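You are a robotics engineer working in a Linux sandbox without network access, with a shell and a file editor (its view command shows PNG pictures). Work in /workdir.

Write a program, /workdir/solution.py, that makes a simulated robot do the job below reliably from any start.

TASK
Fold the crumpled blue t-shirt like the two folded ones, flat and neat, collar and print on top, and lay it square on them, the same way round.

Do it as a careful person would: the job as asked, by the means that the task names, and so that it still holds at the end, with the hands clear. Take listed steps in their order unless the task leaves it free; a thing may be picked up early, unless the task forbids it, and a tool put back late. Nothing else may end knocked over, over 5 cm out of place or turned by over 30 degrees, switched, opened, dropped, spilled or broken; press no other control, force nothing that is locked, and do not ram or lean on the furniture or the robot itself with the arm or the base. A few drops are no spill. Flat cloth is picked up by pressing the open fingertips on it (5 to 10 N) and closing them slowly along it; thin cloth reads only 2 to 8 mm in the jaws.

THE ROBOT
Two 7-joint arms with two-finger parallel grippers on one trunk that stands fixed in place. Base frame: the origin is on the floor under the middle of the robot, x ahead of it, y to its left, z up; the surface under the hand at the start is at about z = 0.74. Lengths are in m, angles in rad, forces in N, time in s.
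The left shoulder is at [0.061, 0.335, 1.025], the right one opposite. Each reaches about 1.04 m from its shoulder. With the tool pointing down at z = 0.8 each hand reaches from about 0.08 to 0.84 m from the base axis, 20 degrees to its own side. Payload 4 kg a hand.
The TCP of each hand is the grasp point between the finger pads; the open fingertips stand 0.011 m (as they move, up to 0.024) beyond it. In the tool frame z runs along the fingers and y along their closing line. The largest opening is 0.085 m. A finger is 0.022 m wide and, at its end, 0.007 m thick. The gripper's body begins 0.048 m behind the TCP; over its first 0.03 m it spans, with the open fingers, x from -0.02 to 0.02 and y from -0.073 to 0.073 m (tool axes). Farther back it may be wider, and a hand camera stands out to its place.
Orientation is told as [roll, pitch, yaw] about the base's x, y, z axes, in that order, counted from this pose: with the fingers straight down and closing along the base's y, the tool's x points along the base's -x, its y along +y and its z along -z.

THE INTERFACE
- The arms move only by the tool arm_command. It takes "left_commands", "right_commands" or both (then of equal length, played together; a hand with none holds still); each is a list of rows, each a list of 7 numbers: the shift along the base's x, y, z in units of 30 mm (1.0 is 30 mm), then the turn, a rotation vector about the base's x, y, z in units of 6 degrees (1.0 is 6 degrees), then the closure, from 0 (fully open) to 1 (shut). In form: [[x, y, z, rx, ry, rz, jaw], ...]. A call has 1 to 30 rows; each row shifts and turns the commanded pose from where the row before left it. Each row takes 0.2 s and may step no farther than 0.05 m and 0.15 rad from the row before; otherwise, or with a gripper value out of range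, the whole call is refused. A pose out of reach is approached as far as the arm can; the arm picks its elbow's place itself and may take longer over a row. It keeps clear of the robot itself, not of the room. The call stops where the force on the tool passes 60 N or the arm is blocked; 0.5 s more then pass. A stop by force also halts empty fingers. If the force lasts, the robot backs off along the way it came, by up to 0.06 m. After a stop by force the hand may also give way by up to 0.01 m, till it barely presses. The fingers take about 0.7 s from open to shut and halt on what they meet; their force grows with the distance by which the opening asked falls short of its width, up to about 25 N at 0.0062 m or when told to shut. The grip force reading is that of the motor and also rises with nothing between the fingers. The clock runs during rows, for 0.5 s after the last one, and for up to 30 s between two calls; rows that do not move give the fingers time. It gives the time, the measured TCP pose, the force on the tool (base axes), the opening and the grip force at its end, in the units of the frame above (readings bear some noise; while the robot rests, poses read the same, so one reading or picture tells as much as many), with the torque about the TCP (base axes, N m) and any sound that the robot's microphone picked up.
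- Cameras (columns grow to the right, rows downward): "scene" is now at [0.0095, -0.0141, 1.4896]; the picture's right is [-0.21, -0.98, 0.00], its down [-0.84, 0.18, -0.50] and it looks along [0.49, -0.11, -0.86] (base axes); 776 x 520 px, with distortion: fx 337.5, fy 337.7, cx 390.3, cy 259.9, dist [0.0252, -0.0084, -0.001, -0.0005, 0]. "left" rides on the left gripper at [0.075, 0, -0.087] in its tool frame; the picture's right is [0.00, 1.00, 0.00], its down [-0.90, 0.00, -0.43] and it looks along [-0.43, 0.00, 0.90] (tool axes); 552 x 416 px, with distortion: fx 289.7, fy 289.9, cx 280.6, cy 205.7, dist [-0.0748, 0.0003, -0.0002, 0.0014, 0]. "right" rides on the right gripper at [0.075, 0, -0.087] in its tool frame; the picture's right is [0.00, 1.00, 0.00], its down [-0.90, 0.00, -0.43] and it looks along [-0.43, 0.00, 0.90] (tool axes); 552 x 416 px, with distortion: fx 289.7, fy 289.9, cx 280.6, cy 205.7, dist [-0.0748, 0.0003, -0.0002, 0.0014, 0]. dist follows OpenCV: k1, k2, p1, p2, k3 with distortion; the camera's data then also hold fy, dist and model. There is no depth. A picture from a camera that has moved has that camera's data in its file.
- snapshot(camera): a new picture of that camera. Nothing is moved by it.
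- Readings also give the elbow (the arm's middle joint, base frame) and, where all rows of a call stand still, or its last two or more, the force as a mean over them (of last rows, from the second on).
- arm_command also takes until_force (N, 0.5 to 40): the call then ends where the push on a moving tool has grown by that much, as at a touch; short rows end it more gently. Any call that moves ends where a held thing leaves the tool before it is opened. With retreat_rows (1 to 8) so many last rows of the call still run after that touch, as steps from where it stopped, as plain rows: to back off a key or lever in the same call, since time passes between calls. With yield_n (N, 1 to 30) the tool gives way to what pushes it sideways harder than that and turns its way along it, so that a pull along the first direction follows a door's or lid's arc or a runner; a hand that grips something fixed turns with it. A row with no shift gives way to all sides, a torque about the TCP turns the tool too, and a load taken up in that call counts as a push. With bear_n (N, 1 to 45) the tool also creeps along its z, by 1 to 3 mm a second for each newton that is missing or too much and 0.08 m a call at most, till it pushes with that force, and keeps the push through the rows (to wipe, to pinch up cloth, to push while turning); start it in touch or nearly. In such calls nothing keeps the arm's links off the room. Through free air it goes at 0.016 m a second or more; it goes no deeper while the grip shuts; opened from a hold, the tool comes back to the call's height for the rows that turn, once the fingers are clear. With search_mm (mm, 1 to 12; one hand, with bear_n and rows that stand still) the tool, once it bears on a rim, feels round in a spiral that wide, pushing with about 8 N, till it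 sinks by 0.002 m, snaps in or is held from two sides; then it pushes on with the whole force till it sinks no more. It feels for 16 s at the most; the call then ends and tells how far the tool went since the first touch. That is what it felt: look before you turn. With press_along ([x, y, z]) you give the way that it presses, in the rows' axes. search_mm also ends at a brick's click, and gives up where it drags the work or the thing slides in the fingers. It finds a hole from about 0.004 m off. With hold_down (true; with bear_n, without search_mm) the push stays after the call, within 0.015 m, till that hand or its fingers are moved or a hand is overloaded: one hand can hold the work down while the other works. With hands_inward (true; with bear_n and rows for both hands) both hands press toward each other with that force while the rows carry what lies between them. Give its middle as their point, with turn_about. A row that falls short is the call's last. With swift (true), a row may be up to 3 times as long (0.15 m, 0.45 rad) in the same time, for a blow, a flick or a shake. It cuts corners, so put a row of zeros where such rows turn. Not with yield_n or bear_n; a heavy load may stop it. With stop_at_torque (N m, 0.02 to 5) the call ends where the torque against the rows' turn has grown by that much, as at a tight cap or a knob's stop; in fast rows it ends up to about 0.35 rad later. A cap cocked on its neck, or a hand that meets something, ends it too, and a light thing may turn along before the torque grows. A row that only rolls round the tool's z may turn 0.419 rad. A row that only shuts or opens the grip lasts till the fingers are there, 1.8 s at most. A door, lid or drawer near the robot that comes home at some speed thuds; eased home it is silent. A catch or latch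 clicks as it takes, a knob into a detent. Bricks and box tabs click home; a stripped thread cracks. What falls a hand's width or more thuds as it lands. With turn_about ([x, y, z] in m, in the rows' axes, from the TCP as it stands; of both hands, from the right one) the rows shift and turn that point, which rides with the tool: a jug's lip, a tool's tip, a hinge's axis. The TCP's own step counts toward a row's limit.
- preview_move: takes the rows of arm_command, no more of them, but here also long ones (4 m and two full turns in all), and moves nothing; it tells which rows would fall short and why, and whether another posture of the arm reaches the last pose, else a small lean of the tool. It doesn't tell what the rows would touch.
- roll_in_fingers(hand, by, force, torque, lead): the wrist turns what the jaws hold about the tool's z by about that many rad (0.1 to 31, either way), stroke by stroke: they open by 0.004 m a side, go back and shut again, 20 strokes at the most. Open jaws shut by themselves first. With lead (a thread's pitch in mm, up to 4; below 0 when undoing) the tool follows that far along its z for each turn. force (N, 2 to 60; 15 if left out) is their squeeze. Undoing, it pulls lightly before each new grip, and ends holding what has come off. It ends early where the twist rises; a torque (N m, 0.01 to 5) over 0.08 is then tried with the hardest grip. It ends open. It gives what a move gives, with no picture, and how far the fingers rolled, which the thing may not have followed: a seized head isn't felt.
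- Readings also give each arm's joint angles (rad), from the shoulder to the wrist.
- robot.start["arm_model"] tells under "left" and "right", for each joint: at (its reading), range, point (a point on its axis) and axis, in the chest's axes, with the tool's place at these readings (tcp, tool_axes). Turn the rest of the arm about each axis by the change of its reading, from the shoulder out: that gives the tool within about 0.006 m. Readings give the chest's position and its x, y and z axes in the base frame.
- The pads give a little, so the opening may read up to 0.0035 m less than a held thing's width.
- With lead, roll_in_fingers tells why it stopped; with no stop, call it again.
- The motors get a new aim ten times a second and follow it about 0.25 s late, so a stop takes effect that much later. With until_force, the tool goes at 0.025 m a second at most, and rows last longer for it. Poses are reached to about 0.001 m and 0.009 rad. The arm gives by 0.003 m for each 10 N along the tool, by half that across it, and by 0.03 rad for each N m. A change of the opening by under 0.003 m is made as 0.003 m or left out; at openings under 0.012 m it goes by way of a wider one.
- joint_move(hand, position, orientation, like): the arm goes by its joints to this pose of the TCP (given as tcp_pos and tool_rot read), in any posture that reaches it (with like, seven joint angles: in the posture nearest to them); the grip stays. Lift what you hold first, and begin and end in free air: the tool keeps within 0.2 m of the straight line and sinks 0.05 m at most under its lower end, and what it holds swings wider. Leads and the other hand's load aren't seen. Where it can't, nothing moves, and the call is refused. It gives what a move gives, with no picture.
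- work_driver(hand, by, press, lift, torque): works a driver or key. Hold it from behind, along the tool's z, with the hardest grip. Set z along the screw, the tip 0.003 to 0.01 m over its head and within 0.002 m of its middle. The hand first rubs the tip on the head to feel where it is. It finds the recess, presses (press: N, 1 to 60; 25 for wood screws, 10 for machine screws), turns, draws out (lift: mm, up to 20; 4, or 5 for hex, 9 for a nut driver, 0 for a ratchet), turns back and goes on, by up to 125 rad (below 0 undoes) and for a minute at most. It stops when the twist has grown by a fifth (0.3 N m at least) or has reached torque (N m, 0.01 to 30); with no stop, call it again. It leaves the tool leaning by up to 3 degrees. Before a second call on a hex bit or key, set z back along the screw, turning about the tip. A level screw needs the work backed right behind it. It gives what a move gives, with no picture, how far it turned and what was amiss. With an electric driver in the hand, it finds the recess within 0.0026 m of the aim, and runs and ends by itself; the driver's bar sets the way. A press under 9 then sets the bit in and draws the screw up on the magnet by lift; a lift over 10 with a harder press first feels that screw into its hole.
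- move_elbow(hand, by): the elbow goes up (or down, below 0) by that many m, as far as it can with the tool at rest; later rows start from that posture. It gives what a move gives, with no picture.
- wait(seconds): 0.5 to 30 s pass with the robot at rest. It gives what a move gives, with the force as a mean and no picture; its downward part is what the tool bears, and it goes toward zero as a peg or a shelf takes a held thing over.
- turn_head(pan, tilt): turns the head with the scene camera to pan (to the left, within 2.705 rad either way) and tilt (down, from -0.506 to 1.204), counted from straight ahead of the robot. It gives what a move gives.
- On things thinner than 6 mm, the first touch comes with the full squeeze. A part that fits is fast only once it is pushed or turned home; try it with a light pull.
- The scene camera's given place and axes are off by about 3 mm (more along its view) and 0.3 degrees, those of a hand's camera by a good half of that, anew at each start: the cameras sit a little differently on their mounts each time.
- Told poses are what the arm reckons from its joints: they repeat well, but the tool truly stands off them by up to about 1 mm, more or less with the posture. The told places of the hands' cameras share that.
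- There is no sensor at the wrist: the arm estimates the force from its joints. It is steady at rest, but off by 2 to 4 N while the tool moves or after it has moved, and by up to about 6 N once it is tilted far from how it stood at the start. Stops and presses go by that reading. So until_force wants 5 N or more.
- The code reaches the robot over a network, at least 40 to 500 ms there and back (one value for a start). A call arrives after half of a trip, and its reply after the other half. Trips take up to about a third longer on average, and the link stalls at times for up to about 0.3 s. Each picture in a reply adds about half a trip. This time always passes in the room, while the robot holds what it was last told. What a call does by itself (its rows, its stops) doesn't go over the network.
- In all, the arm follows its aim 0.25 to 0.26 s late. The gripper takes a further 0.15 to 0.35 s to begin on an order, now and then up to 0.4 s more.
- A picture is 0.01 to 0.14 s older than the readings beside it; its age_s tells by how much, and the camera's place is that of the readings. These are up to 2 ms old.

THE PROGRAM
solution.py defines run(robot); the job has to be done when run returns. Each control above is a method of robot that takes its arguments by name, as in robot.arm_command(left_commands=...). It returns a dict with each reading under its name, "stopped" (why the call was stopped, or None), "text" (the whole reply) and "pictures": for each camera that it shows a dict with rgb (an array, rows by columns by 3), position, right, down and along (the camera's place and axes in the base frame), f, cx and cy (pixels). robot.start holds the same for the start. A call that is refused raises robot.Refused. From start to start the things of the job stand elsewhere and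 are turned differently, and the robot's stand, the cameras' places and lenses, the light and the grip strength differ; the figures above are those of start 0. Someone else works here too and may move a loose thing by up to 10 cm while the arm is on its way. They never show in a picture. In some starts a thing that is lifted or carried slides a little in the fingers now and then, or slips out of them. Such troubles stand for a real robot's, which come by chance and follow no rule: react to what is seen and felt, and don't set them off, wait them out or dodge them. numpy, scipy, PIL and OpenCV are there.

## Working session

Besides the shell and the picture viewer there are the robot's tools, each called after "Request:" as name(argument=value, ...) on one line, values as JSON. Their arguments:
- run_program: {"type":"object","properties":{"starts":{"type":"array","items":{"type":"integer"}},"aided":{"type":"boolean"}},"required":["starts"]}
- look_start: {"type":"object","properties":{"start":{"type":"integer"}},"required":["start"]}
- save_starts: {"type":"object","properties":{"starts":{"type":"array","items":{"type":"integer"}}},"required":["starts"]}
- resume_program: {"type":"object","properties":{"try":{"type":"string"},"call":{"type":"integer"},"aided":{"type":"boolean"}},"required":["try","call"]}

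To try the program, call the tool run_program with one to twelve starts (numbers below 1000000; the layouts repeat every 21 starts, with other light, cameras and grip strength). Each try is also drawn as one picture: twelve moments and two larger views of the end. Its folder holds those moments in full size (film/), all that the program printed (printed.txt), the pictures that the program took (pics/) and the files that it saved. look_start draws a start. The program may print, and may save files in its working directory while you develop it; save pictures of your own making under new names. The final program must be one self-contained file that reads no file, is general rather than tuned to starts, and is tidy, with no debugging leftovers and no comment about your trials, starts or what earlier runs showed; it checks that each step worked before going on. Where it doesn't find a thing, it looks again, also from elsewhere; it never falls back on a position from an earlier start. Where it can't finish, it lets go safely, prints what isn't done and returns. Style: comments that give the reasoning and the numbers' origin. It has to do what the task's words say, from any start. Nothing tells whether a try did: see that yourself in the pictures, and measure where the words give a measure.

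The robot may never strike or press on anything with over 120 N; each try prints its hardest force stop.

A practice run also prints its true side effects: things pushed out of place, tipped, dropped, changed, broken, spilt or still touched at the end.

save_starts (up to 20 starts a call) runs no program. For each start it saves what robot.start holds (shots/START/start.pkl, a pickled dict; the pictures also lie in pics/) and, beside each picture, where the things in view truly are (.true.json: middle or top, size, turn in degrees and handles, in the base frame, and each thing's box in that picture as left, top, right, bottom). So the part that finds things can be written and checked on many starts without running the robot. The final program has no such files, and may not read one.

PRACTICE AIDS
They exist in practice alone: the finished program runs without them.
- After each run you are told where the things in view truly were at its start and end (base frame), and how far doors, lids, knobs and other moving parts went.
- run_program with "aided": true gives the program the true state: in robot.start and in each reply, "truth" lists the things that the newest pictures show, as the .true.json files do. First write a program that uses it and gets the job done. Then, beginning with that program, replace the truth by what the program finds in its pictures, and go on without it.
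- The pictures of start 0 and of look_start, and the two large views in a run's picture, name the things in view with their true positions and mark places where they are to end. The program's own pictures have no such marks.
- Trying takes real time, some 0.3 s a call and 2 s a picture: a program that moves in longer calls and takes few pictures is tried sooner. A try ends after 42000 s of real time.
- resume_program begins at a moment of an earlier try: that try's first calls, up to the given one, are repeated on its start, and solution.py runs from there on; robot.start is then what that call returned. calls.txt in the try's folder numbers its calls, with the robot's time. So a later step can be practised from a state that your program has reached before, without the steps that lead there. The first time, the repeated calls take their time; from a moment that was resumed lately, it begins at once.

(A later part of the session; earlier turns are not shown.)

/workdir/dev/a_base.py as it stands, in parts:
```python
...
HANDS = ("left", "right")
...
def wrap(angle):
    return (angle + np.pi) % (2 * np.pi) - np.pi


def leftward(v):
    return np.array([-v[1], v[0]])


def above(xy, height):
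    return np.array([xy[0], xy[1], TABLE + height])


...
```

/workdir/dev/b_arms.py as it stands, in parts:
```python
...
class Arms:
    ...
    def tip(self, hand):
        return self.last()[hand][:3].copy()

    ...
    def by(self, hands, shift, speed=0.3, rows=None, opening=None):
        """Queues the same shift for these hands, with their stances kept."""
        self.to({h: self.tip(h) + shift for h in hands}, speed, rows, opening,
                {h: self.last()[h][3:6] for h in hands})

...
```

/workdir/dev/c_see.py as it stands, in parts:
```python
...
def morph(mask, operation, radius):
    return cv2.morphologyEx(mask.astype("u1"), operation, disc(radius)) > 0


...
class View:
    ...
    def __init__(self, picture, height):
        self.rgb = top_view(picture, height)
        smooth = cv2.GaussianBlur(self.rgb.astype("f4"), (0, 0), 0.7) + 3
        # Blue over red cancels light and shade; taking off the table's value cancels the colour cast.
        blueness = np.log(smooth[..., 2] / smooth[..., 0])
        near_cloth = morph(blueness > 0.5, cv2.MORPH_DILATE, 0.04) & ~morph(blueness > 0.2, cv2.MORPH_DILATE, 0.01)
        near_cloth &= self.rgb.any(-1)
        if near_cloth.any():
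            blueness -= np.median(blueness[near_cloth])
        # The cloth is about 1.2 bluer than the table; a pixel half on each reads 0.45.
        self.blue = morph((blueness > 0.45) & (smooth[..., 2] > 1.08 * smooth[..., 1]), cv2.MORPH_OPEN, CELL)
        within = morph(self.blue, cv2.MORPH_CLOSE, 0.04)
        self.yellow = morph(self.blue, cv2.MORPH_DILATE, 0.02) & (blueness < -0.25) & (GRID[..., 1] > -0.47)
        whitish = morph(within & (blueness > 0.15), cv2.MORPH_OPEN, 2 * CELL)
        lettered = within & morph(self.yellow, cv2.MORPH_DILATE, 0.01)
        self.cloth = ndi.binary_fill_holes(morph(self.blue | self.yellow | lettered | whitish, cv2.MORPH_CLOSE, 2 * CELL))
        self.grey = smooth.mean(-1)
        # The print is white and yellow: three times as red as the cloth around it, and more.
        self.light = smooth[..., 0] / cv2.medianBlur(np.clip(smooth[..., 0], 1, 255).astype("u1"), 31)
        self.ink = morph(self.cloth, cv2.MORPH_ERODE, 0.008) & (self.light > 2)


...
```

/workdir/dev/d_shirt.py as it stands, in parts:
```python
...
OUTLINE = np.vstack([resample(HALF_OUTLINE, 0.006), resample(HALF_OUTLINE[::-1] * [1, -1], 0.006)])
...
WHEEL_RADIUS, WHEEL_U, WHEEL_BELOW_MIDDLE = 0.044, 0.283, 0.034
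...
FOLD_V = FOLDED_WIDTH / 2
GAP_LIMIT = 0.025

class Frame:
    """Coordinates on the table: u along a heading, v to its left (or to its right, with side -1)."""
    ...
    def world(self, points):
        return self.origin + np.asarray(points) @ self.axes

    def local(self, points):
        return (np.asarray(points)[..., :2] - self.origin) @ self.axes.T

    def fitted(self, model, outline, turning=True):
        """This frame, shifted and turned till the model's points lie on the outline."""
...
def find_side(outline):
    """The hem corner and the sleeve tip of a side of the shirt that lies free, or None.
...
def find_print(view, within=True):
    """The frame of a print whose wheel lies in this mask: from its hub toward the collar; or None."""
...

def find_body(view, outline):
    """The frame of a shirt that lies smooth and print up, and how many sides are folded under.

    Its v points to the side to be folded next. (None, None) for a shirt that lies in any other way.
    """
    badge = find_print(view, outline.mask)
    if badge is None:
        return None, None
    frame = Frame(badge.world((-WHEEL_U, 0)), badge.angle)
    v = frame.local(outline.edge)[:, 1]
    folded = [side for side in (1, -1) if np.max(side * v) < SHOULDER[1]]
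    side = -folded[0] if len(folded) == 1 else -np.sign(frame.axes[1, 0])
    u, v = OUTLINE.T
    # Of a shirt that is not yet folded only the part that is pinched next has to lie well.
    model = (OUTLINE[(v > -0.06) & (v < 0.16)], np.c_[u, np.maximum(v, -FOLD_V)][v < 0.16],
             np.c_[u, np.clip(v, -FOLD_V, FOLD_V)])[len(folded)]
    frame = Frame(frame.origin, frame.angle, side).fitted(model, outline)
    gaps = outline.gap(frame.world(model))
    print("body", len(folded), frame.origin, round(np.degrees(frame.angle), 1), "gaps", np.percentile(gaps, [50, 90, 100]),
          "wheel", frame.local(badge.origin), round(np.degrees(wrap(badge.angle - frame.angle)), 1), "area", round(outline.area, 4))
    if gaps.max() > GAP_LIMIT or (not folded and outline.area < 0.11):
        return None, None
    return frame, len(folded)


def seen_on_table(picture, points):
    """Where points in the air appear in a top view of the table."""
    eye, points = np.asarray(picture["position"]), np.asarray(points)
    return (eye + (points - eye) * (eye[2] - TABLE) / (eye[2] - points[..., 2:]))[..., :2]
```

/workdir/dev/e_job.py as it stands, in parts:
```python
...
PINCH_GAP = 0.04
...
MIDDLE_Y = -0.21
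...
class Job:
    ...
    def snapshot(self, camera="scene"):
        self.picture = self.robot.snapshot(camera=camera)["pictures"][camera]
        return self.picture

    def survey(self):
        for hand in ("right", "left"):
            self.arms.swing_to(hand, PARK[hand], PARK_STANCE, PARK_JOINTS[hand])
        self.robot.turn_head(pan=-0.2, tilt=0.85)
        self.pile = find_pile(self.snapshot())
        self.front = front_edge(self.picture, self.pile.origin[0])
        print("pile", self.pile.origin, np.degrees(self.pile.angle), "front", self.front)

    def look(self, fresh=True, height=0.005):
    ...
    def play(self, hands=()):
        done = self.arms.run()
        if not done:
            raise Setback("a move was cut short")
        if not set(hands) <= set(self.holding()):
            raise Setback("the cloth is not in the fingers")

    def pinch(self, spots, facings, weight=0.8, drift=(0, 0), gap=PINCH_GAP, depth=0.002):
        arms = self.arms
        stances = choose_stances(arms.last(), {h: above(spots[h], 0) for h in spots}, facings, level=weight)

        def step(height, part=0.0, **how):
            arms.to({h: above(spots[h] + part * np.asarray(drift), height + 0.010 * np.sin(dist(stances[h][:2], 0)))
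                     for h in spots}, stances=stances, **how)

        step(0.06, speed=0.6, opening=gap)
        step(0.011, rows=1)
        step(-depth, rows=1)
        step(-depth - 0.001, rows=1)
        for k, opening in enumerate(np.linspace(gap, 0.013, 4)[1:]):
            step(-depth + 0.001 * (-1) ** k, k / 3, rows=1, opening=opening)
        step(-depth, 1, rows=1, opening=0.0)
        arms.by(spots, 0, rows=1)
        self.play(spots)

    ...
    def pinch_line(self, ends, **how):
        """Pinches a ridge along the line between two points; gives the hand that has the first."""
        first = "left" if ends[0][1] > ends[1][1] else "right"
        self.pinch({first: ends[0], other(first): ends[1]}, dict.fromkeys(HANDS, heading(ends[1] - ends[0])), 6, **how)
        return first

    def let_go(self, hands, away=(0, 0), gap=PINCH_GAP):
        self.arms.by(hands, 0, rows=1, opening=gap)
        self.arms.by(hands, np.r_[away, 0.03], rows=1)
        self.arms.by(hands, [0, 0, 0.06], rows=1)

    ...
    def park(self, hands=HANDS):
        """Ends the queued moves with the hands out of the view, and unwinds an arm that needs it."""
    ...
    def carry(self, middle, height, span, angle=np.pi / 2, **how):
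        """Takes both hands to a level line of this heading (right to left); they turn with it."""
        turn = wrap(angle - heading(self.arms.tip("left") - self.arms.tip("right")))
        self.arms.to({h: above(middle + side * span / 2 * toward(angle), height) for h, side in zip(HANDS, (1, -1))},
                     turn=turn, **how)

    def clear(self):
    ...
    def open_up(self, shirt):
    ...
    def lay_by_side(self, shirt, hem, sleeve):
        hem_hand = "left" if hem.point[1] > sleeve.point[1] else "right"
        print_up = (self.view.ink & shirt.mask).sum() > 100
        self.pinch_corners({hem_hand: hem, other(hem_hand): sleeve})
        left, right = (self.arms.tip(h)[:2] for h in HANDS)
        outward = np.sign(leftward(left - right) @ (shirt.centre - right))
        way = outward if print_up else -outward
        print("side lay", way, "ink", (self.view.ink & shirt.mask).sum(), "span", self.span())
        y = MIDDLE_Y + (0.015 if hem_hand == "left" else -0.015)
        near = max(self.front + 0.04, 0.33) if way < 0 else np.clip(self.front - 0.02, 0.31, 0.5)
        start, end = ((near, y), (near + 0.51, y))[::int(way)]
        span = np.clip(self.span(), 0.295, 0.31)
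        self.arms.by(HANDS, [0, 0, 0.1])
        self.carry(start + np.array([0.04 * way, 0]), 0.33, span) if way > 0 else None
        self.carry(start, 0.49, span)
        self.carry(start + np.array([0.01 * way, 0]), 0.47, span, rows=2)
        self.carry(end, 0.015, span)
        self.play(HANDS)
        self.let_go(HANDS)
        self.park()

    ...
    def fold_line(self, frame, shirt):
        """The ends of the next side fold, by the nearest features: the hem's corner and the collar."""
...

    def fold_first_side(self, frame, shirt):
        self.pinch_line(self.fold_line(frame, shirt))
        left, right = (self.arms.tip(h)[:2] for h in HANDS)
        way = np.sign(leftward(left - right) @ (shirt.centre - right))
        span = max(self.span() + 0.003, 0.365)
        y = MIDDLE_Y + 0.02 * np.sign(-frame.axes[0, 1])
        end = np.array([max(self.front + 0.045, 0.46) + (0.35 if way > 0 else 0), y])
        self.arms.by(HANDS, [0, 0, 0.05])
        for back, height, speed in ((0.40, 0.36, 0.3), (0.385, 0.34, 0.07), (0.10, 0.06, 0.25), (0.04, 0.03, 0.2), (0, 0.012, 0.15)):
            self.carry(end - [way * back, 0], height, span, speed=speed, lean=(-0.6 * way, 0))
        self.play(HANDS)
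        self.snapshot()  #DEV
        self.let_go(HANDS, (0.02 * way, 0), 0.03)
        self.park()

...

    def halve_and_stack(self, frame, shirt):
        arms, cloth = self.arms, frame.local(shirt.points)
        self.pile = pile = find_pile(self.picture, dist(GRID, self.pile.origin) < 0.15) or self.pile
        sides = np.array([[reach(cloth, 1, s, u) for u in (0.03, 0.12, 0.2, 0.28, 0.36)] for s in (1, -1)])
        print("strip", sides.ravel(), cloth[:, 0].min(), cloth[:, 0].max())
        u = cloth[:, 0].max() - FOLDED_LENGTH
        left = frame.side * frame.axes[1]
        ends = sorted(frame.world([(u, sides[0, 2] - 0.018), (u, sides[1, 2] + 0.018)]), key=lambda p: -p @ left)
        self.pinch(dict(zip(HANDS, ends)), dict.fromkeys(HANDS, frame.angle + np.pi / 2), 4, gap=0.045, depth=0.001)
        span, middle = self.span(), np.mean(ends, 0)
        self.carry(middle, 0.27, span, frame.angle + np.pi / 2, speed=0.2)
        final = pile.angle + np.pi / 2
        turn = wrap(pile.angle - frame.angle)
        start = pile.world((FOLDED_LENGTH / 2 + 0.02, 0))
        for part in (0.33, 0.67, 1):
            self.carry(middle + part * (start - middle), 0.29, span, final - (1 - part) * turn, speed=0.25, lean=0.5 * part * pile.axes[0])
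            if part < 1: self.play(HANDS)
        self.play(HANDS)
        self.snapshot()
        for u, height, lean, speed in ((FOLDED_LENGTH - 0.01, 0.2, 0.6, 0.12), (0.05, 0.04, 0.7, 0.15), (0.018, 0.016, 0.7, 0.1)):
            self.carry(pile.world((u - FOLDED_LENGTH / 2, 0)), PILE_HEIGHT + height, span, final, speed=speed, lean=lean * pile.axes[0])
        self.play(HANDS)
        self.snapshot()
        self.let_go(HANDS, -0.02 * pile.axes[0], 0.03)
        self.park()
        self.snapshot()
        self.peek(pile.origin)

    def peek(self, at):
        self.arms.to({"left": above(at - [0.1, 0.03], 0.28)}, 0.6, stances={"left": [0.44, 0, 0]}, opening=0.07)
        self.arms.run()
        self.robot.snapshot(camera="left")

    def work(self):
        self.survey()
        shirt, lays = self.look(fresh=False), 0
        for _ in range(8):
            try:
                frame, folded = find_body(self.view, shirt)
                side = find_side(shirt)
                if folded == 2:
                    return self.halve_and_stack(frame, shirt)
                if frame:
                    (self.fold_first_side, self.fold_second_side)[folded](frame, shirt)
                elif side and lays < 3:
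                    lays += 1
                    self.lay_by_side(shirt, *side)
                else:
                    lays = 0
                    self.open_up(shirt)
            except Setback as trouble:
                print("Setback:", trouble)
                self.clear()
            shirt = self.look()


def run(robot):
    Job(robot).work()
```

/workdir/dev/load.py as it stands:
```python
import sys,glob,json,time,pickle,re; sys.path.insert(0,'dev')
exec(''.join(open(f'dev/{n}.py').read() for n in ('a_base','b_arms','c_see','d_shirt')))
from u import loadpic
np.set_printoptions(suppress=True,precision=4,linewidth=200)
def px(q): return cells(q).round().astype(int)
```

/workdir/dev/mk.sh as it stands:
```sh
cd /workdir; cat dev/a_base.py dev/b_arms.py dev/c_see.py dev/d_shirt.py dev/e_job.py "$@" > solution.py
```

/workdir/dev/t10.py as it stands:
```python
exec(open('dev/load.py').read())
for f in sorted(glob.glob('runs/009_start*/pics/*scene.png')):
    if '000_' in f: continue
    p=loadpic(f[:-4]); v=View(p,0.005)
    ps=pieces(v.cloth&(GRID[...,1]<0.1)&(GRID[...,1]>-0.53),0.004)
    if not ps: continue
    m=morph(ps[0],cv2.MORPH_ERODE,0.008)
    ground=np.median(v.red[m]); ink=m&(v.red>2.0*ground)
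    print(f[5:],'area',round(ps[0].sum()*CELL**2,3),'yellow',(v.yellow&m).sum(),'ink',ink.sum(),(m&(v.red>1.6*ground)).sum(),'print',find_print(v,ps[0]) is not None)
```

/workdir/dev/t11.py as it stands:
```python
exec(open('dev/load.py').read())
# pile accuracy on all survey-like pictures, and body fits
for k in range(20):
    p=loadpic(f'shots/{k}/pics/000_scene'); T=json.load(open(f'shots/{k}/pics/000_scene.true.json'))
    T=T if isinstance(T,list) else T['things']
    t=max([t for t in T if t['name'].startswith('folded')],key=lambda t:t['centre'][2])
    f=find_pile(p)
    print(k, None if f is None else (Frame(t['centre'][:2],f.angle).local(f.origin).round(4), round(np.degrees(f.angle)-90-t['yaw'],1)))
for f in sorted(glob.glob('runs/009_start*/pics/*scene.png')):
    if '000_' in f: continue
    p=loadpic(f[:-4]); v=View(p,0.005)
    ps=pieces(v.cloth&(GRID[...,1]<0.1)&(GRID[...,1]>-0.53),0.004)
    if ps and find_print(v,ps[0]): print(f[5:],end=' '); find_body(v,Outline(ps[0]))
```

View /workdir/dev/m.jpg

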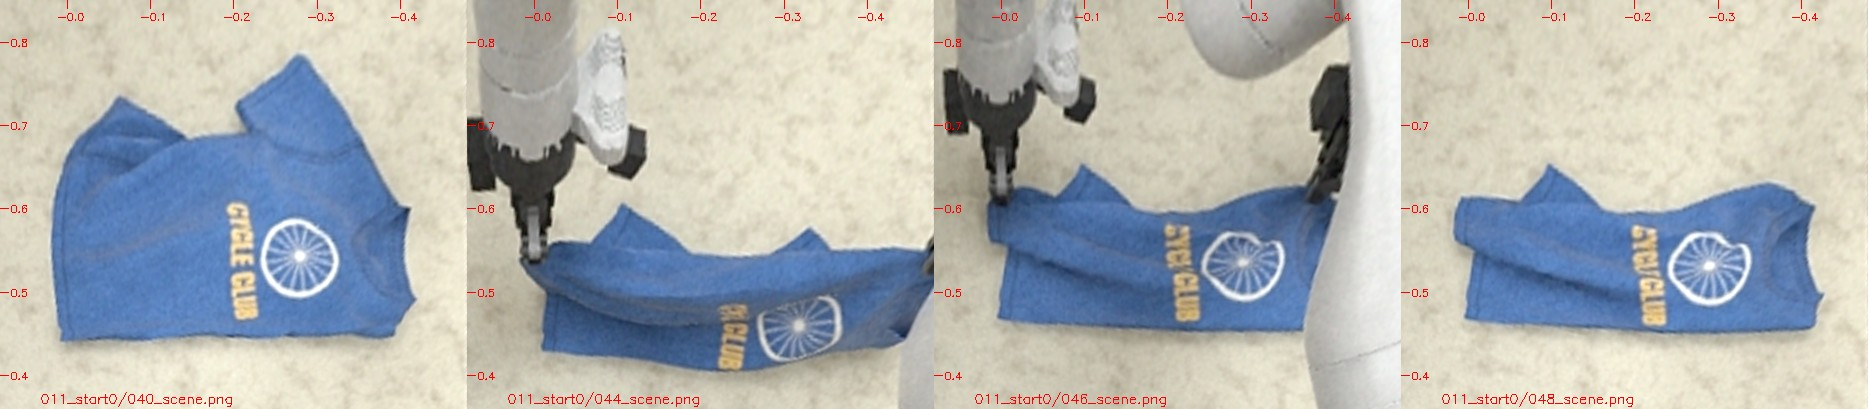

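```bash
cd /workdir; cp dev/e_job.py dev/old_e_job_009.py; python3 - <<'E'
p='dev/e_job.py'; s=open(p).read()
s=s.replace('''        step(-depth, 1, rows=1, opening=0.0)
        arms.by(spots, 0, rows=1)
''','''        for opening in (0.0045, 0.0045, 0.0):
            arms.by(spots, 0, rows=1, opening=opening)
''')
a=s.index("    def fold_first_side"); b=s.index("    def halve_and_stack")
s=s[:a]+'''    def fold_sides(self, frame, shirt):
        self.pinch_line(self.fold_line(frame, shirt))
        left, right = (self.arms.tip(h)[:2] for h in HANDS)
        way = -np.sign(leftward(left - right) @ (shirt.centre - right))     # +1: the body lies beyond the hands
        span = self.span() + 0.007
        y = MIDDLE_Y + 0.02 * np.sign(-frame.axes[0, 1])
        end = np.array([max(self.front + 0.06, 0.45) + (0 if way > 0 else 0.16), y])
        self.arms.by(HANDS, [0, 0, 0.05])
        paths = {
            "A": ((-0.01, 0.36, 0.3, 0), (0.0, 0.35, 0.03, 0), (0.22, 0.2, 0.25, 0), (0.18, 0.165, 0.15, 0), (0.03, 0.03, 0.2, 0.6), (0, 0.014, 0.15, 0.6)),
            "B": ((0.0, 0.36, 0.3, 0), (0.01, 0.35, 0.03, 0), (0.18, 0.175, 0.25, 0), (0.03, 0.03, 0.2, 0.6), (0, 0.014, 0.15, 0.6)),
            "C": ((-0.01, 0.36, 0.3, 0), (0.0, 0.35, 0.03, 0), (0.2, 0.19, 0.25, 0), (0.19, 0.13, 0.15, 0), (0.03, 0.03, 0.2, 0.6), (0, 0.014, 0.15, 0.6)),
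        }
        for name in ("BCA", "CAB", "ABC", "BCA")[START % 4]:
            print("lay", name)
            for k, (back, height, speed, lean) in enumerate(paths[name]):
                self.carry(end + [way * back, 0], height, span, speed=speed, lean=(lean * way, 0))
                if name == "B" and k in (1, 2): self.play(HANDS); self.snapshot()  #DEV
            self.play(HANDS)
            self.snapshot()  #DEV
        self.let_go(HANDS, (-0.02 * way, 0), 0.03)
        self.park()

'''+s[b:]
a=s.index("    def work(self)")
s=s[:a]+'''    def work(self):
        self.survey()
        shirt, lays = self.look(fresh=False), 0
        for _ in range(5):
            try:
                frame, folded = find_body(self.view, shirt)
                side = find_side(shirt)
                if frame and folded == 0:
                    self.fold_sides(frame, shirt)
                    shirt = self.look()
                    return self.halve_and_stack(find_strip(self.view, shirt), shirt)
                elif side and lays < 3:
                    lays += 1
                    self.lay_by_side(shirt, *side)
                else:
                    lays = 0
                    self.open_up(shirt)
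            except Setback as trouble:
                print("Setback:", trouble)
                self.clear()
            shirt = self.look()


def run(robot):
    Job(robot).work()
'''
open(p,'w').write(s)
p='dev/d_shirt.py'; s=open(p).read()
a=s.index("def find_body"); b=s.index("def seen_on_table")
s=s[:a]+'''def find_body(view, outline):
    """The frame of a shirt that lies open and print up, its v toward a smooth side; or None."""
    badge = find_print(view, outline.mask)
    if badge is None or outline.area < 0.11:
        return None, None
    model = OUTLINE[(OUTLINE[:, 1] > -0.06) & (OUTLINE[:, 1] < 0.16)]
    fits = []
    for side in (1, -1):
        frame = Frame(badge.world((-WHEEL_U, 0)), badge.angle, side).fitted(model, outline)
        gaps = outline.gap(frame.world(model))
        print("body", side, frame.origin, round(np.degrees(frame.angle), 1), "gaps", np.percentile(gaps, [50, 90, 100]),
              "wheel", frame.local(badge.origin), round(np.degrees(wrap(badge.angle - frame.angle)), 1), "area", round(outline.area, 4))
        fits.append((gaps.max() + 0.005 * frame.axes[1, 0], frame))
    gap, frame = min(fits, key=lambda fit: fit[0])
    return (frame, 0) if gap < GAP_LIMIT else (None, None)


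def find_strip(view, outline):
    badge = find_print(view, outline.mask)
    model = np.c_[OUTLINE[:, 0], np.clip(OUTLINE[:, 1], -FOLD_V, FOLD_V)]
    frame = Frame(badge.world((-WHEEL_U, 0)), badge.angle).fitted(model, outline)
    print("strip gaps", np.percentile(outline.gap(frame.world(model)), [50, 90, 100]), "wheel", frame.local(badge.origin))
    return frame


'''+s[b:]
s=s.replace("GAP_LIMIT = 0.025","GAP_LIMIT = 0.03")
open(p,'w').write(s)
E
sh dev/mk.sh dev/z_debug.py; python3 dev/t11.py | tail -n +21 | cut -c1-160
R=runs/009_start0/pics; UP=0 python3 dev/fake.py 0 $R/006_scene.png $R/010_scene.png $R/017_scene.png $R/019_scene.png $R/029_scene.png $R/029_scene.png $R/029_scene.png $R/029_scene.png $R/029_scene.png $R/029_scene.png runs/011_start0/pics/048_scene.png 2>&1 | grep -v '^ *$' | cut -c1-170 | tail -n +42
```

```text
009_start0/pics/029_scene.png body 1 [0.7414 0.0131] -108.4 gaps [0.0027 0.0072 0.0135] wheel [ 0.2937 -0.0137] 4.5 area 0.1381
body -1 [0.7391 0.0032] -107.6 gaps [0.0031 0.0126 0.023 ] wheel [0.2833 0.0187] 3.7 area 0.1381
009_start0/pics/034_scene.png 009_start0/pics/036_scene.png body 1 [0.538  0.0152] -89.6 gaps [0.0033 0.0203 0.0353] wheel [0.2952 0.0032] 3.5 area 0.1113
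body -1 [0.6017 0.0141] -90.2 gaps [0.0043 0.0219 0.0385] wheel [0.2942 0.0574] 4.1 area 0.1113
009_start0/pics/047_scene.png body 1 [ 0.8195 -0.0158] -133.5 gaps [0.0268 0.1122 0.1366] wheel [0.2735 0.0395] -10.1 area 0.1109
body -1 [ 0.8673 -0.0478] -138.5 gaps [0.0032 0.0676 0.1123] wheel [ 0.2836 -0.0076] -5.0 area 0.1109
009_start0/pics/049_scene.png 009_start0/pics/060_scene.png body 1 [0.7323 0.0185] -108.5 gaps [0.0053 0.0233 0.0259] wheel [0.2818 0.0062] 0.4 area 0.1354
body -1 [ 0.7377 -0.0047] -110.1 gaps [0.0061 0.0254 0.0376] wheel [ 0.2616 -0.0007] 1.9 area 0.1354
009_start0/pics/065_scene.png body 1 [ 0.4513 -0.0035] -69.6 gaps [0.0061 0.0203 0.0322] wheel [0.2623 0.0022] -7.2 area 0.136
body -1 [0.4589 0.0191] -72.9 gaps [0.003  0.0221 0.0258] wheel [ 0.2811 -0.0032] -4.0 area 0.136
009_start12/pics/029_scene.png body 1 [0.759  0.0703] -109.5 gaps [0.0062 0.0651 0.0751] wheel [0.2898 0.0054] -0.4 area 0.1113
body -1 [0.8158 0.0031] -124.7 gaps [0.0188 0.0563 0.0718] wheel [0.2553 0.0037] 14.8 area 0.1113
009_start12/pics/057_scene.png body 1 [0.4018 0.0331] -72.8 gaps [0.0092 0.0254 0.0375] wheel [0.2758 0.0126] 0.7 area 0.1319
body -1 [0.3984 0.0429] -70.7 gaps [0.0064 0.0289 0.0427] wheel [ 0.2865 -0.0024] -1.4 area 0.1319
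009_start12/pics/064_scene.png body 1 [0.7069 0.0205] -111.1 gaps [0.0064 0.0144 0.0265] wheel [0.2818 0.0065] 2.8 area 0.1346
body -1 [0.7074 0.0071] -109.4 gaps [0.0052 0.0166 0.0257] wheel [0.2693 0.007 ] 1.1 area 0.1346
009_start5/pics/019_scene.png 009_start5/pics/035_scene.png body 1 [ 0.9399 -0.3855] 114.3 gaps [0.0156 0.0438 0.0628] wheel [0.265  0.0047] -11.7 area 0.1187
body -1 [ 0.8928 -0.4219] 103.6 gaps [0.006  0.0502 0.0572] wheel [0.2837 0.0004] -1.0 area 0.1187
side lay -1.0 ink 175 span 0.27538149404654616
#16 [1s t=30.6] arm_command play<lay_by_side<work 25 
     l [ 0.33  -0.048  0.755] face -0.33 z 0.00,-0.16 F [0.0, 0.0, 0.0] o 0.003 0.0 elb [0.25 0.14 1.35]
     r [ 0.33  -0.343  0.755] face 0.29 z -0.08,0.00 F [0.0, 0.0, 0.0] o 0.003 0.1 elb [ 0.27 -0.34  1.39]
#17 [2s t=33.0] arm_command park<lay_by_side<work 7 
     l [0.66 0.2  1.04] face 0.00 z 0.34,-0.00 F [0.0, 0.0, 0.0] o 0.039999980000000004 0.0 elb [0.24 0.27 1.4 ]
     r [ 0.66 -0.4   1.02] face -0.00 z 0.34,0.00 F [0.0, 0.0, 0.0] o 0.039999980000000004 0.1 elb [ 0.24 -0.36  1.4 ]
#18 [2s t=33.0] snapshot snapshot<look<work  
body 1 [0.741 0.013] -108.4 gaps [0.003 0.007 0.014] wheel [ 0.294 -0.014] 4.5 area 0.1381
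body -1 [0.739 0.003] -107.6 gaps [0.003 0.013 0.023] wheel [0.283 0.019] 3.7 area 0.1381
fold line [0.016 0.082 0.377 0.107]
#19 [2s t=37.2] arm_command play<pinch<pinch_line 16 
     l [0.656 0.013 0.739] face -1.92 z -0.00,0.00 F [0.0, 0.0, 0.0] o 0.003 0.0 elb [0.41 0.18 1.19]
     r [ 0.523 -0.324  0.739] face 1.18 z -0.00,-0.00 F [0.0, 0.0, 0.0] o 0.003 0.1 elb [ 0.35 -0.38  1.33]
lay B
     WARN right limit 0.87
#20 [2s t=40.4] arm_command play<fold_sides<work 11 
     l [ 0.46  -0.005  1.09 ] face -1.54 z -0.00,-0.00 F [0.0, 0.0, 0.0] o 0.003 0.0 elb [0.23 0.21 1.39]
     r [ 0.46  -0.375  1.09 ] face 1.58 z -0.16,0.24 F [0.0, 0.0, 0.0] o 0.003 0.1 elb [ 0.2  -0.45  1.4 ]
#21 [2s t=40.4] snapshot snapshot<fold_sides<work  
#22 [2s t=42.4] arm_command play<fold_sides<work 5 
     l [ 0.63  -0.005  0.915] face -1.54 z 0.08,-0.00 F [0.0, 0.0, 0.0] o 0.003 0.0 elb [0.34 0.17 1.29]
     r [ 0.63  -0.375  0.915] face 1.56 z -0.08,0.08 F [0.0, 0.0, 0.0] o 0.003 0.1 elb [ 0.35 -0.44  1.31]
#23 [2s t=42.4] snapshot snapshot<fold_sides<work  
#24 [2s t=45.0] arm_command play<fold_sides<work 8 
     l [ 0.45  -0.005  0.754] face -1.56 z 0.39,0.08 F [0.0, 0.0, 0.0] o 0.003 0.0 elb [0.18 0.06 1.33]
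     r [ 0.45  -0.375  0.754] face 1.55 z 0.16,0.16 F [0.0, 0.0, 0.0] o 0.003 0.1 elb [ 0.26 -0.51  1.35]
#25 [2s t=45.0] snapshot snapshot<fold_sides<work  
lay C
     WARN right limit 0.86
#26 [3s t=51.0] arm_command play<fold_sides<work 25 
     l [ 0.45  -0.005  0.754] face -1.56 z 0.39,0.08 F [0.0, 0.0, 0.0] o 0.003 0.0 elb [0.17 0.06 1.32]
     r [ 0.45  -0.375  0.754] face 1.55 z 0.16,0.16 F [0.0, 0.0, 0.0] o 0.003 0.1 elb [ 0.26 -0.5   1.35]
#27 [3s t=51.0] snapshot snapshot<fold_sides<work  
lay A
     WARN right limit 0.86
#28 [3s t=57.0] arm_command play<fold_sides<work 25 
     l [ 0.45  -0.005  0.754] face -1.56 z 0.39,0.08 F [0.0, 0.0, 0.0] o 0.003 0.0 elb [0.17 0.06 1.32]
     r [ 0.45  -0.375  0.754] face 1.55 z 0.16,0.16 F [0.0, 0.0, 0.0] o 0.003 0.1 elb [ 0.26 -0.5   1.35]
#29 [3s t=57.0] snapshot snapshot<fold_sides<work  
#30 [3s t=59.8] arm_command park<fold_sides<work 9 
     l [0.66 0.2  1.04] face 0.00 z 0.34,0.00 F [0.0, 0.0, 0.0] o 0.029999984999999996 0.0 elb [0.24 0.23 1.39]
     r [ 0.66 -0.4   1.02] face -0.00 z 0.34,0.00 F [0.0, 0.0, 0.0] o 0.029999984999999996 0.1 elb [ 0.24 -0.41  1.4 ]
#31 [3s t=59.8] snapshot snapshot<look<work  
strip gaps [0.007 0.037 0.048] wheel [ 0.297 -0.013]
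strip [ 0.057  0.094  0.047  0.068  0.087 -0.092 -0.093 -0.094 -0.095 -0.09 ] -0.013928052233294352 0.4315001183384164
#32 [4s t=63.6] arm_command play<pinch<halve_and_stack 14 
     l [ 0.58  -0.204  0.742] face -0.90 z 0.11,-0.14 F [0.0, 0.0, 0.0] o 0.003 0.0 elb [0.33 0.05 1.18]
     r [ 0.476 -0.2    0.743] face -0.57 z 0.25,-0.16 F [0.0, 0.0, 0.0] o 0.003 0.1 elb [ 0.26 -0.15  1.35]
#33 [4s t=67.2] arm_command play<halve_and_stack<work 13 
     l [ 0.587 -0.041  1.03 ] face -0.42 z 0.00,-0.46 F [0.0, 0.0, 0.0] o 0.003 0.0 elb [0.31 0.27 1.35]
     r [ 0.495 -0.09   1.03 ] face -0.04 z -0.00,0.24 F [0.0, 0.0, 0.0] o 0.003 0.1 elb [ 0.23 -0.33  1.41]
#34 [4s t=69.2] arm_command play<halve_and_stack<work 5 
     l [0.581 0.12  1.03 ] face 0.14 z 0.24,-0.24 F [0.0, 0.0, 0.0] o 0.003 0.0 elb [0.21 0.3  1.42]
     r [0.528 0.029 1.03 ] face 0.54 z 0.23,0.31 F [0.0, 0.0, 0.0] o 0.003 0.1 elb [ 0.24 -0.3   1.4 ]
#35 [4s t=71.2] arm_command play<halve_and_stack<work 5 
     l [0.567 0.263 1.03 ] face 0.70 z 0.16,0.00 F [0.0, 0.0, 0.0] o 0.003 0.0 elb [0.21 0.31 1.42]
     r [0.567 0.159 1.03 ] face 1.03 z 0.36,0.58 F [0.0, 0.0, 0.0] o 0.003 0.1 elb [ 0.28 -0.28  1.38]
#36 [4s t=71.2] snapshot snapshot<halve_and_stack<work  
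#37 [4s t=75.2] arm_command play<halve_and_stack<work 15 
     l [0.34  0.264 0.797] face 0.70 z 0.08,0.08 F [0.0, 0.0, 0.0] o 0.003 0.0 elb [0.2  0.27 1.42]
     r [0.34  0.159 0.797] face 1.13 z -0.15,0.53 F [0.0, 0.0, 0.0] o 0.003 0.1 elb [ 0.37 -0.24  1.29]
#38 [4s t=75.2] snapshot snapshot<halve_and_stack<work  
     WARN left j2 0.07
#39 [4s t=78.0] arm_command park<halve_and_stack<work 9 
     l [0.66 0.2  1.04] face 0.00 z 0.34,0.00 F [0.0, 0.0, 0.0] o 0.029999984999999996 0.0 elb [0.24 0.28 1.4 ]
     r [ 0.66 -0.4   1.02] face -0.00 z 0.34,0.00 F [0.0, 0.0, 0.0] o 0.029999984999999996 0.1 elb [ 0.24 -0.4   1.4 ]
#40 [4s t=78.0] snapshot snapshot<halve_and_stack<work  
     WARN left elbow y 0.39 j2 0.01 elbow x -0.01
#41 [4s t=79.6] arm_command peek<halve_and_stack<work 3 
     l [0.335 0.181 1.02 ] face 0.00 z 0.43,0.00 F [0.0, 0.0, 0.0] o 0.069999965 0.0 elb [-0.01  0.39  1.43]
#42 [4s t=79.6] snapshot peek<halve_and_stack<work  
```

```bash
cd /workdir; python3 - <<'E'
p='dev/e_job.py'; s=open(p).read()
s=s.replace("(self.view.ink & shirt.mask).sum() > 100","(self.view.ink & shirt.mask).sum() > 40")
s=s.replace('''    def let_go(self, hands, away=(0, 0), gap=PINCH_GAP):''','''    def let_go(self, hands, away=(0, 0), gap=PINCH_GAP, rise=0.06):''').replace("self.arms.by(hands, [0, 0, 0.06], rows=1)","self.arms.by(hands, [0, 0, rise], rows=1)")
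s=s.replace("self.let_go(HANDS, -0.02 * pile.axes[0], 0.03)","self.let_go(HANDS, -0.02 * pile.axes[0], 0.03, 0.02)")
s=s.replace('''above(at - [0.1, 0.03], 0.28)}, 0.6, stances={"left": [0.44, 0, 0]}''','''above(at + [0.08, -0.03], 0.25)}, 0.6, stances={"left": [0.0, 0, 0]}''')
open(p,'w').write(s)
p='dev/c_see.py'; s=open(p).read()
s=s.replace('''        self.ink = morph(self.cloth, cv2.MORPH_ERODE, 0.008) & (self.light > 2)
''','''        inside = morph(self.cloth, cv2.MORPH_ERODE, 0.008)
        self.ink = inside & (smooth[..., 0] > 2 * np.median(smooth[inside, 0])) if inside.any() else inside
''')
open(p,'w').write(s)
E
sh dev/mk.sh dev/z_debug.py; python3 dev/t11.py | head -20 | cut -c1-160
R=runs/009_start0/pics; UP=0 python3 dev/fake.py 0 $R/006_scene.png $R/010_scene.png $R/017_scene.png $R/019_scene.png $R/065_scene.png $R/029_scene.png $R/029_scene.png $R/029_scene.png $R/029_scene.png $R/029_scene.png runs/011_start0/pics/048_scene.png 2>&1 | grep -v '^ *$' | cut -c1-170 | tail -n +42 | grep -E "WARN|side lay|Error|body|pinch_line" -A1
```

```text
0 (array([-0.0041,  0.0023]), np.float64(-1.8))
1 (array([0.0036, 0.0074]), np.float64(-1.6))
2 (array([-0.0028, -0.0005]), np.float64(-2.0))
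3 (array([-0.0041, -0.0004]), np.float64(-1.6))
4 (array([-0.0031, -0.0041]), np.float64(-2.8))
5 (array([-0.0016,  0.003 ]), np.float64(-1.0))
6 (array([0.001 , 0.0022]), np.float64(-1.0))
7 (array([0.0003, 0.0006]), np.float64(-2.0))
8 (array([-0.0048, -0.0082]), np.float64(-3.2))
9 (array([0.0049, 0.0042]), np.float64(-1.6))
10 (array([-0.0002, -0.0007]), np.float64(-3.4))
11 (array([ 0.0078, -0.0019]), np.float64(-2.4))
12 (array([0.0021, 0.0034]), np.float64(-0.6))
13 (array([0.0024, 0.0006]), np.float64(-1.4))
14 (array([0.0045, 0.0048]), np.float64(-1.5))
15 (array([0.0036, 0.0015]), np.float64(-0.6))
16 (array([-0.0042, -0.0024]), np.float64(-2.2))
17 (array([-0.0012,  0.0016]), np.float64(-1.5))
18 (array([-0.001 ,  0.0027]), np.float64(-1.5))
19 (array([-0.0009, -0.0012]), np.float64(-1.3))
side lay -1.0 ink 589 span 0.27538149404654616
#16 [1s t=30.6] arm_command play<lay_by_side<work 25 
--
body 1 [ 0.45  -0.003] -69.2 gaps [0.006 0.02  0.032] wheel [0.263 0.001] -7.1 area 0.136
body -1 [0.459 0.019] -72.9 gaps [0.003 0.022 0.026] wheel [ 0.281 -0.003] -3.5 area 0.136
fold line [0.024 0.092 0.382 0.095]
#19 [2s t=36.8] arm_command play<pinch<pinch_line 14 
     l [ 0.378 -0.031  0.739] face -1.26 z -0.00,-0.00 F [0.0, 0.0, 0.0] o 0.003 0.0 elb [0.29 0.14 1.32]
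--
     WARN right limit 0.89
#20 [2s t=39.8] arm_command play<fold_sides<work 10 
--
     WARN right limit 0.88
#26 [3s t=50.4] arm_command play<fold_sides<work 25 
--
     WARN right limit 0.88
#28 [3s t=56.4] arm_command play<fold_sides<work 25 
--
     WARN left j2 0.18
#39 [4s t=77.4] arm_command park<halve_and_stack<work 9 
```

```bash
cd /workdir; python3 - <<'E'
p='dev/c_see.py'; s=open(p).read()
s=s.replace('''        inside = morph(self.cloth, cv2.MORPH_ERODE, 0.008)
        self.ink = inside & (smooth[..., 0] > 2 * np.median(smooth[inside, 0])) if inside.any() else inside
''','''        self.ink = morph(self.cloth, cv2.MORPH_ERODE, 0.008) & (self.light > 2)
''')
open(p,'w').write(s)
E
sed -i "s/ink=m&(v.red>2.0\*ground)/ink=m\&v.ink/; s/ground=np.median(v.red\[m\]); //; s/,(m&(v.red>1.6\*ground)).sum()//" dev/t10.py; python3 dev/t10.py | awk '$7>0{printf "%s %s | ", $1,$7}'; sh dev/mk.sh dev/z_debug.py
```

```text
009_start0/pics/010_scene.png 81 | 009_start0/pics/017_scene.png 161 | 009_start0/pics/019_scene.png 175 | 009_start0/pics/029_scene.png 553 | 009_start0/pics/034_scene.png 656 | 009_start0/pics/036_scene.png 662 | 009_start0/pics/040_scene.png 256 | 009_start0/pics/047_scene.png 582 | 009_start0/pics/049_scene.png 453 | 009_start0/pics/060_scene.png 553 | 009_start0/pics/065_scene.png 636 | 009_start12/pics/010_scene.png 209 | 009_start12/pics/017_scene.png 182 | 009_start12/pics/019_scene.png 146 | 009_start12/pics/029_scene.png 512 | 009_start12/pics/045_scene.png 1 | 009_start12/pics/057_scene.png 648 | 009_start12/pics/064_scene.png 620 | 009_start19/pics/017_scene.png 135 | 009_start19/pics/019_scene.png 146 | 009_start19/pics/029_scene.png 328 | 009_start19/pics/063_scene.png 23 | 009_start19/pics/072_scene.png 288 | 009_start19/pics/074_scene.png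 275 | 009_start5/pics/019_scene.png 82 | 009_start5/pics/035_scene.png 300 | 
```

Request:
run_program(starts=[10,9,3,16], aided=true)

```text
start 10: the program ran to its end; ended at 138 s after 42 calls; force stops 0; side effects: none; picture: runs/012_start10/film.png
truly, at the start (base frame, m): blue t-shirt middle [0.421, -0.102, 0.765], its own corners (two of the hem, then the upper outer ends) [[0.354, -0.093, 0.742], [0.416, -0.127, 0.767], [0.411, -0.019, 0.741], [0.388, -0.175, 0.741]], the middle of its top edge [0.502, -0.041, 0.741], 21% lying open; folded blue t-shirt middle [0.514, 0.225, 0.771], turned -59.0 degrees; folded blue t-shirt middle [0.516, 0.214, 0.75], turned -62.0 degrees
truly, at the end (base frame, m): blue t-shirt middle [0.492, 0.233, 0.794], its own corners (two of the hem, then the upper outer ends) [[0.529, 0.299, 0.785], [0.614, 0.194, 0.785], [0.555, 0.255, 0.788], [0.496, 0.314, 0.795]], the middle of its top edge [0.592, 0.312, 0.792], 34% lying open; folded blue t-shirt middle [0.506, 0.223, 0.771], turned -58.0 degrees; folded blue t-shirt middle [0.508, 0.212, 0.75], turned -60.0 degrees

start 9: the program ran to its end; ended at 132 s after 42 calls; force stops 0; side effects: none; picture: runs/012_start9/film.png
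truly, at the start (base frame, m): blue t-shirt middle [0.516, -0.107, 0.765], its own corners (two of the hem, then the upper outer ends) [[0.454, -0.081, 0.742], [0.505, -0.129, 0.767], [0.527, -0.024, 0.741], [0.466, -0.169, 0.741]], the middle of its top edge [0.61, -0.068, 0.741], 21% lying open; folded blue t-shirt middle [0.442, 0.222, 0.771], turned -75.0 degrees; folded blue t-shirt middle [0.444, 0.22, 0.75], turned -78.0 degrees
truly, at the end (base frame, m): blue t-shirt middle [0.452, 0.221, 0.793], its own corners (two of the hem, then the upper outer ends) [[0.487, 0.337, 0.772], [0.518, 0.16, 0.785], [0.534, 0.213, 0.79], [0.469, 0.318, 0.789]], the middle of its top edge [0.574, 0.239, 0.79], 35% lying open; folded blue t-shirt middle [0.441, 0.222, 0.771], turned -75.0 degrees; folded blue t-shirt middle [0.444, 0.22, 0.75], turned -78.0 degrees

start 3: the program ran to its end; ended at 120 s after 42 calls; force stops 0; side effects: none; picture: runs/012_start3/film.png
truly, at the start (base frame, m): blue t-shirt middle [0.5, -0.101, 0.765], its own corners (two of the hem, then the upper outer ends) [[0.438, -0.127, 0.742], [0.508, -0.124, 0.767], [0.449, -0.035, 0.741], [0.509, -0.18, 0.741]], the middle of its top edge [0.538, -0.007, 0.741], 20% lying open; folded blue t-shirt middle [0.495, 0.255, 0.771], turned -86.0 degrees; folded blue t-shirt middle [0.497, 0.249, 0.75], turned -88.0 degrees
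truly, at the end (base frame, m): blue t-shirt middle [0.475, 0.268, 0.791], its own corners (two of the hem, then the upper outer ends) [[0.542, 0.358, 0.762], [0.57, 0.164, 0.788], [0.54, 0.263, 0.789], [0.537, 0.352, 0.787]], the middle of its top edge [0.596, 0.28, 0.783], 34% lying open; folded blue t-shirt middle [0.493, 0.255, 0.771], turned -86.0 degrees; folded blue t-shirt middle [0.495, 0.249, 0.75], turned -88.0 degrees

start 16: the program ran to its end; ended at 134 s after 36 calls; force stops 0; side effects: none; picture: runs/012_start16/film.png
truly, at the start (base frame, m): blue t-shirt middle [0.611, -0.133, 0.765], its own corners (two of the hem, then the upper outer ends) [[0.546, -0.152, 0.742], [0.616, -0.157, 0.767], [0.568, -0.061, 0.741], [0.61, -0.213, 0.741]], the middle of its top edge [0.66, -0.044, 0.741], 20% lying open; folded blue t-shirt middle [0.688, 0.196, 0.771], turned -114.0 degrees; folded blue t-shirt middle [0.681, 0.195, 0.75], turned -117.0 degrees
truly, at the end (base frame, m): blue t-shirt middle [0.742, -0.176, 0.748], its own corners (two of the hem, then the upper outer ends) [[0.768, 0.091, 0.743], [0.645, -0.156, 0.747], [0.841, -0.421, 0.751], [0.564, -0.075, 0.742]], the middle of its top edge [0.669, -0.309, 0.742], 51% lying open; folded blue t-shirt middle [0.688, 0.196, 0.771], turned -114.0 degrees; folded blue t-shirt middle [0.681, 0.195, 0.75], turned -117.0 degrees
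```

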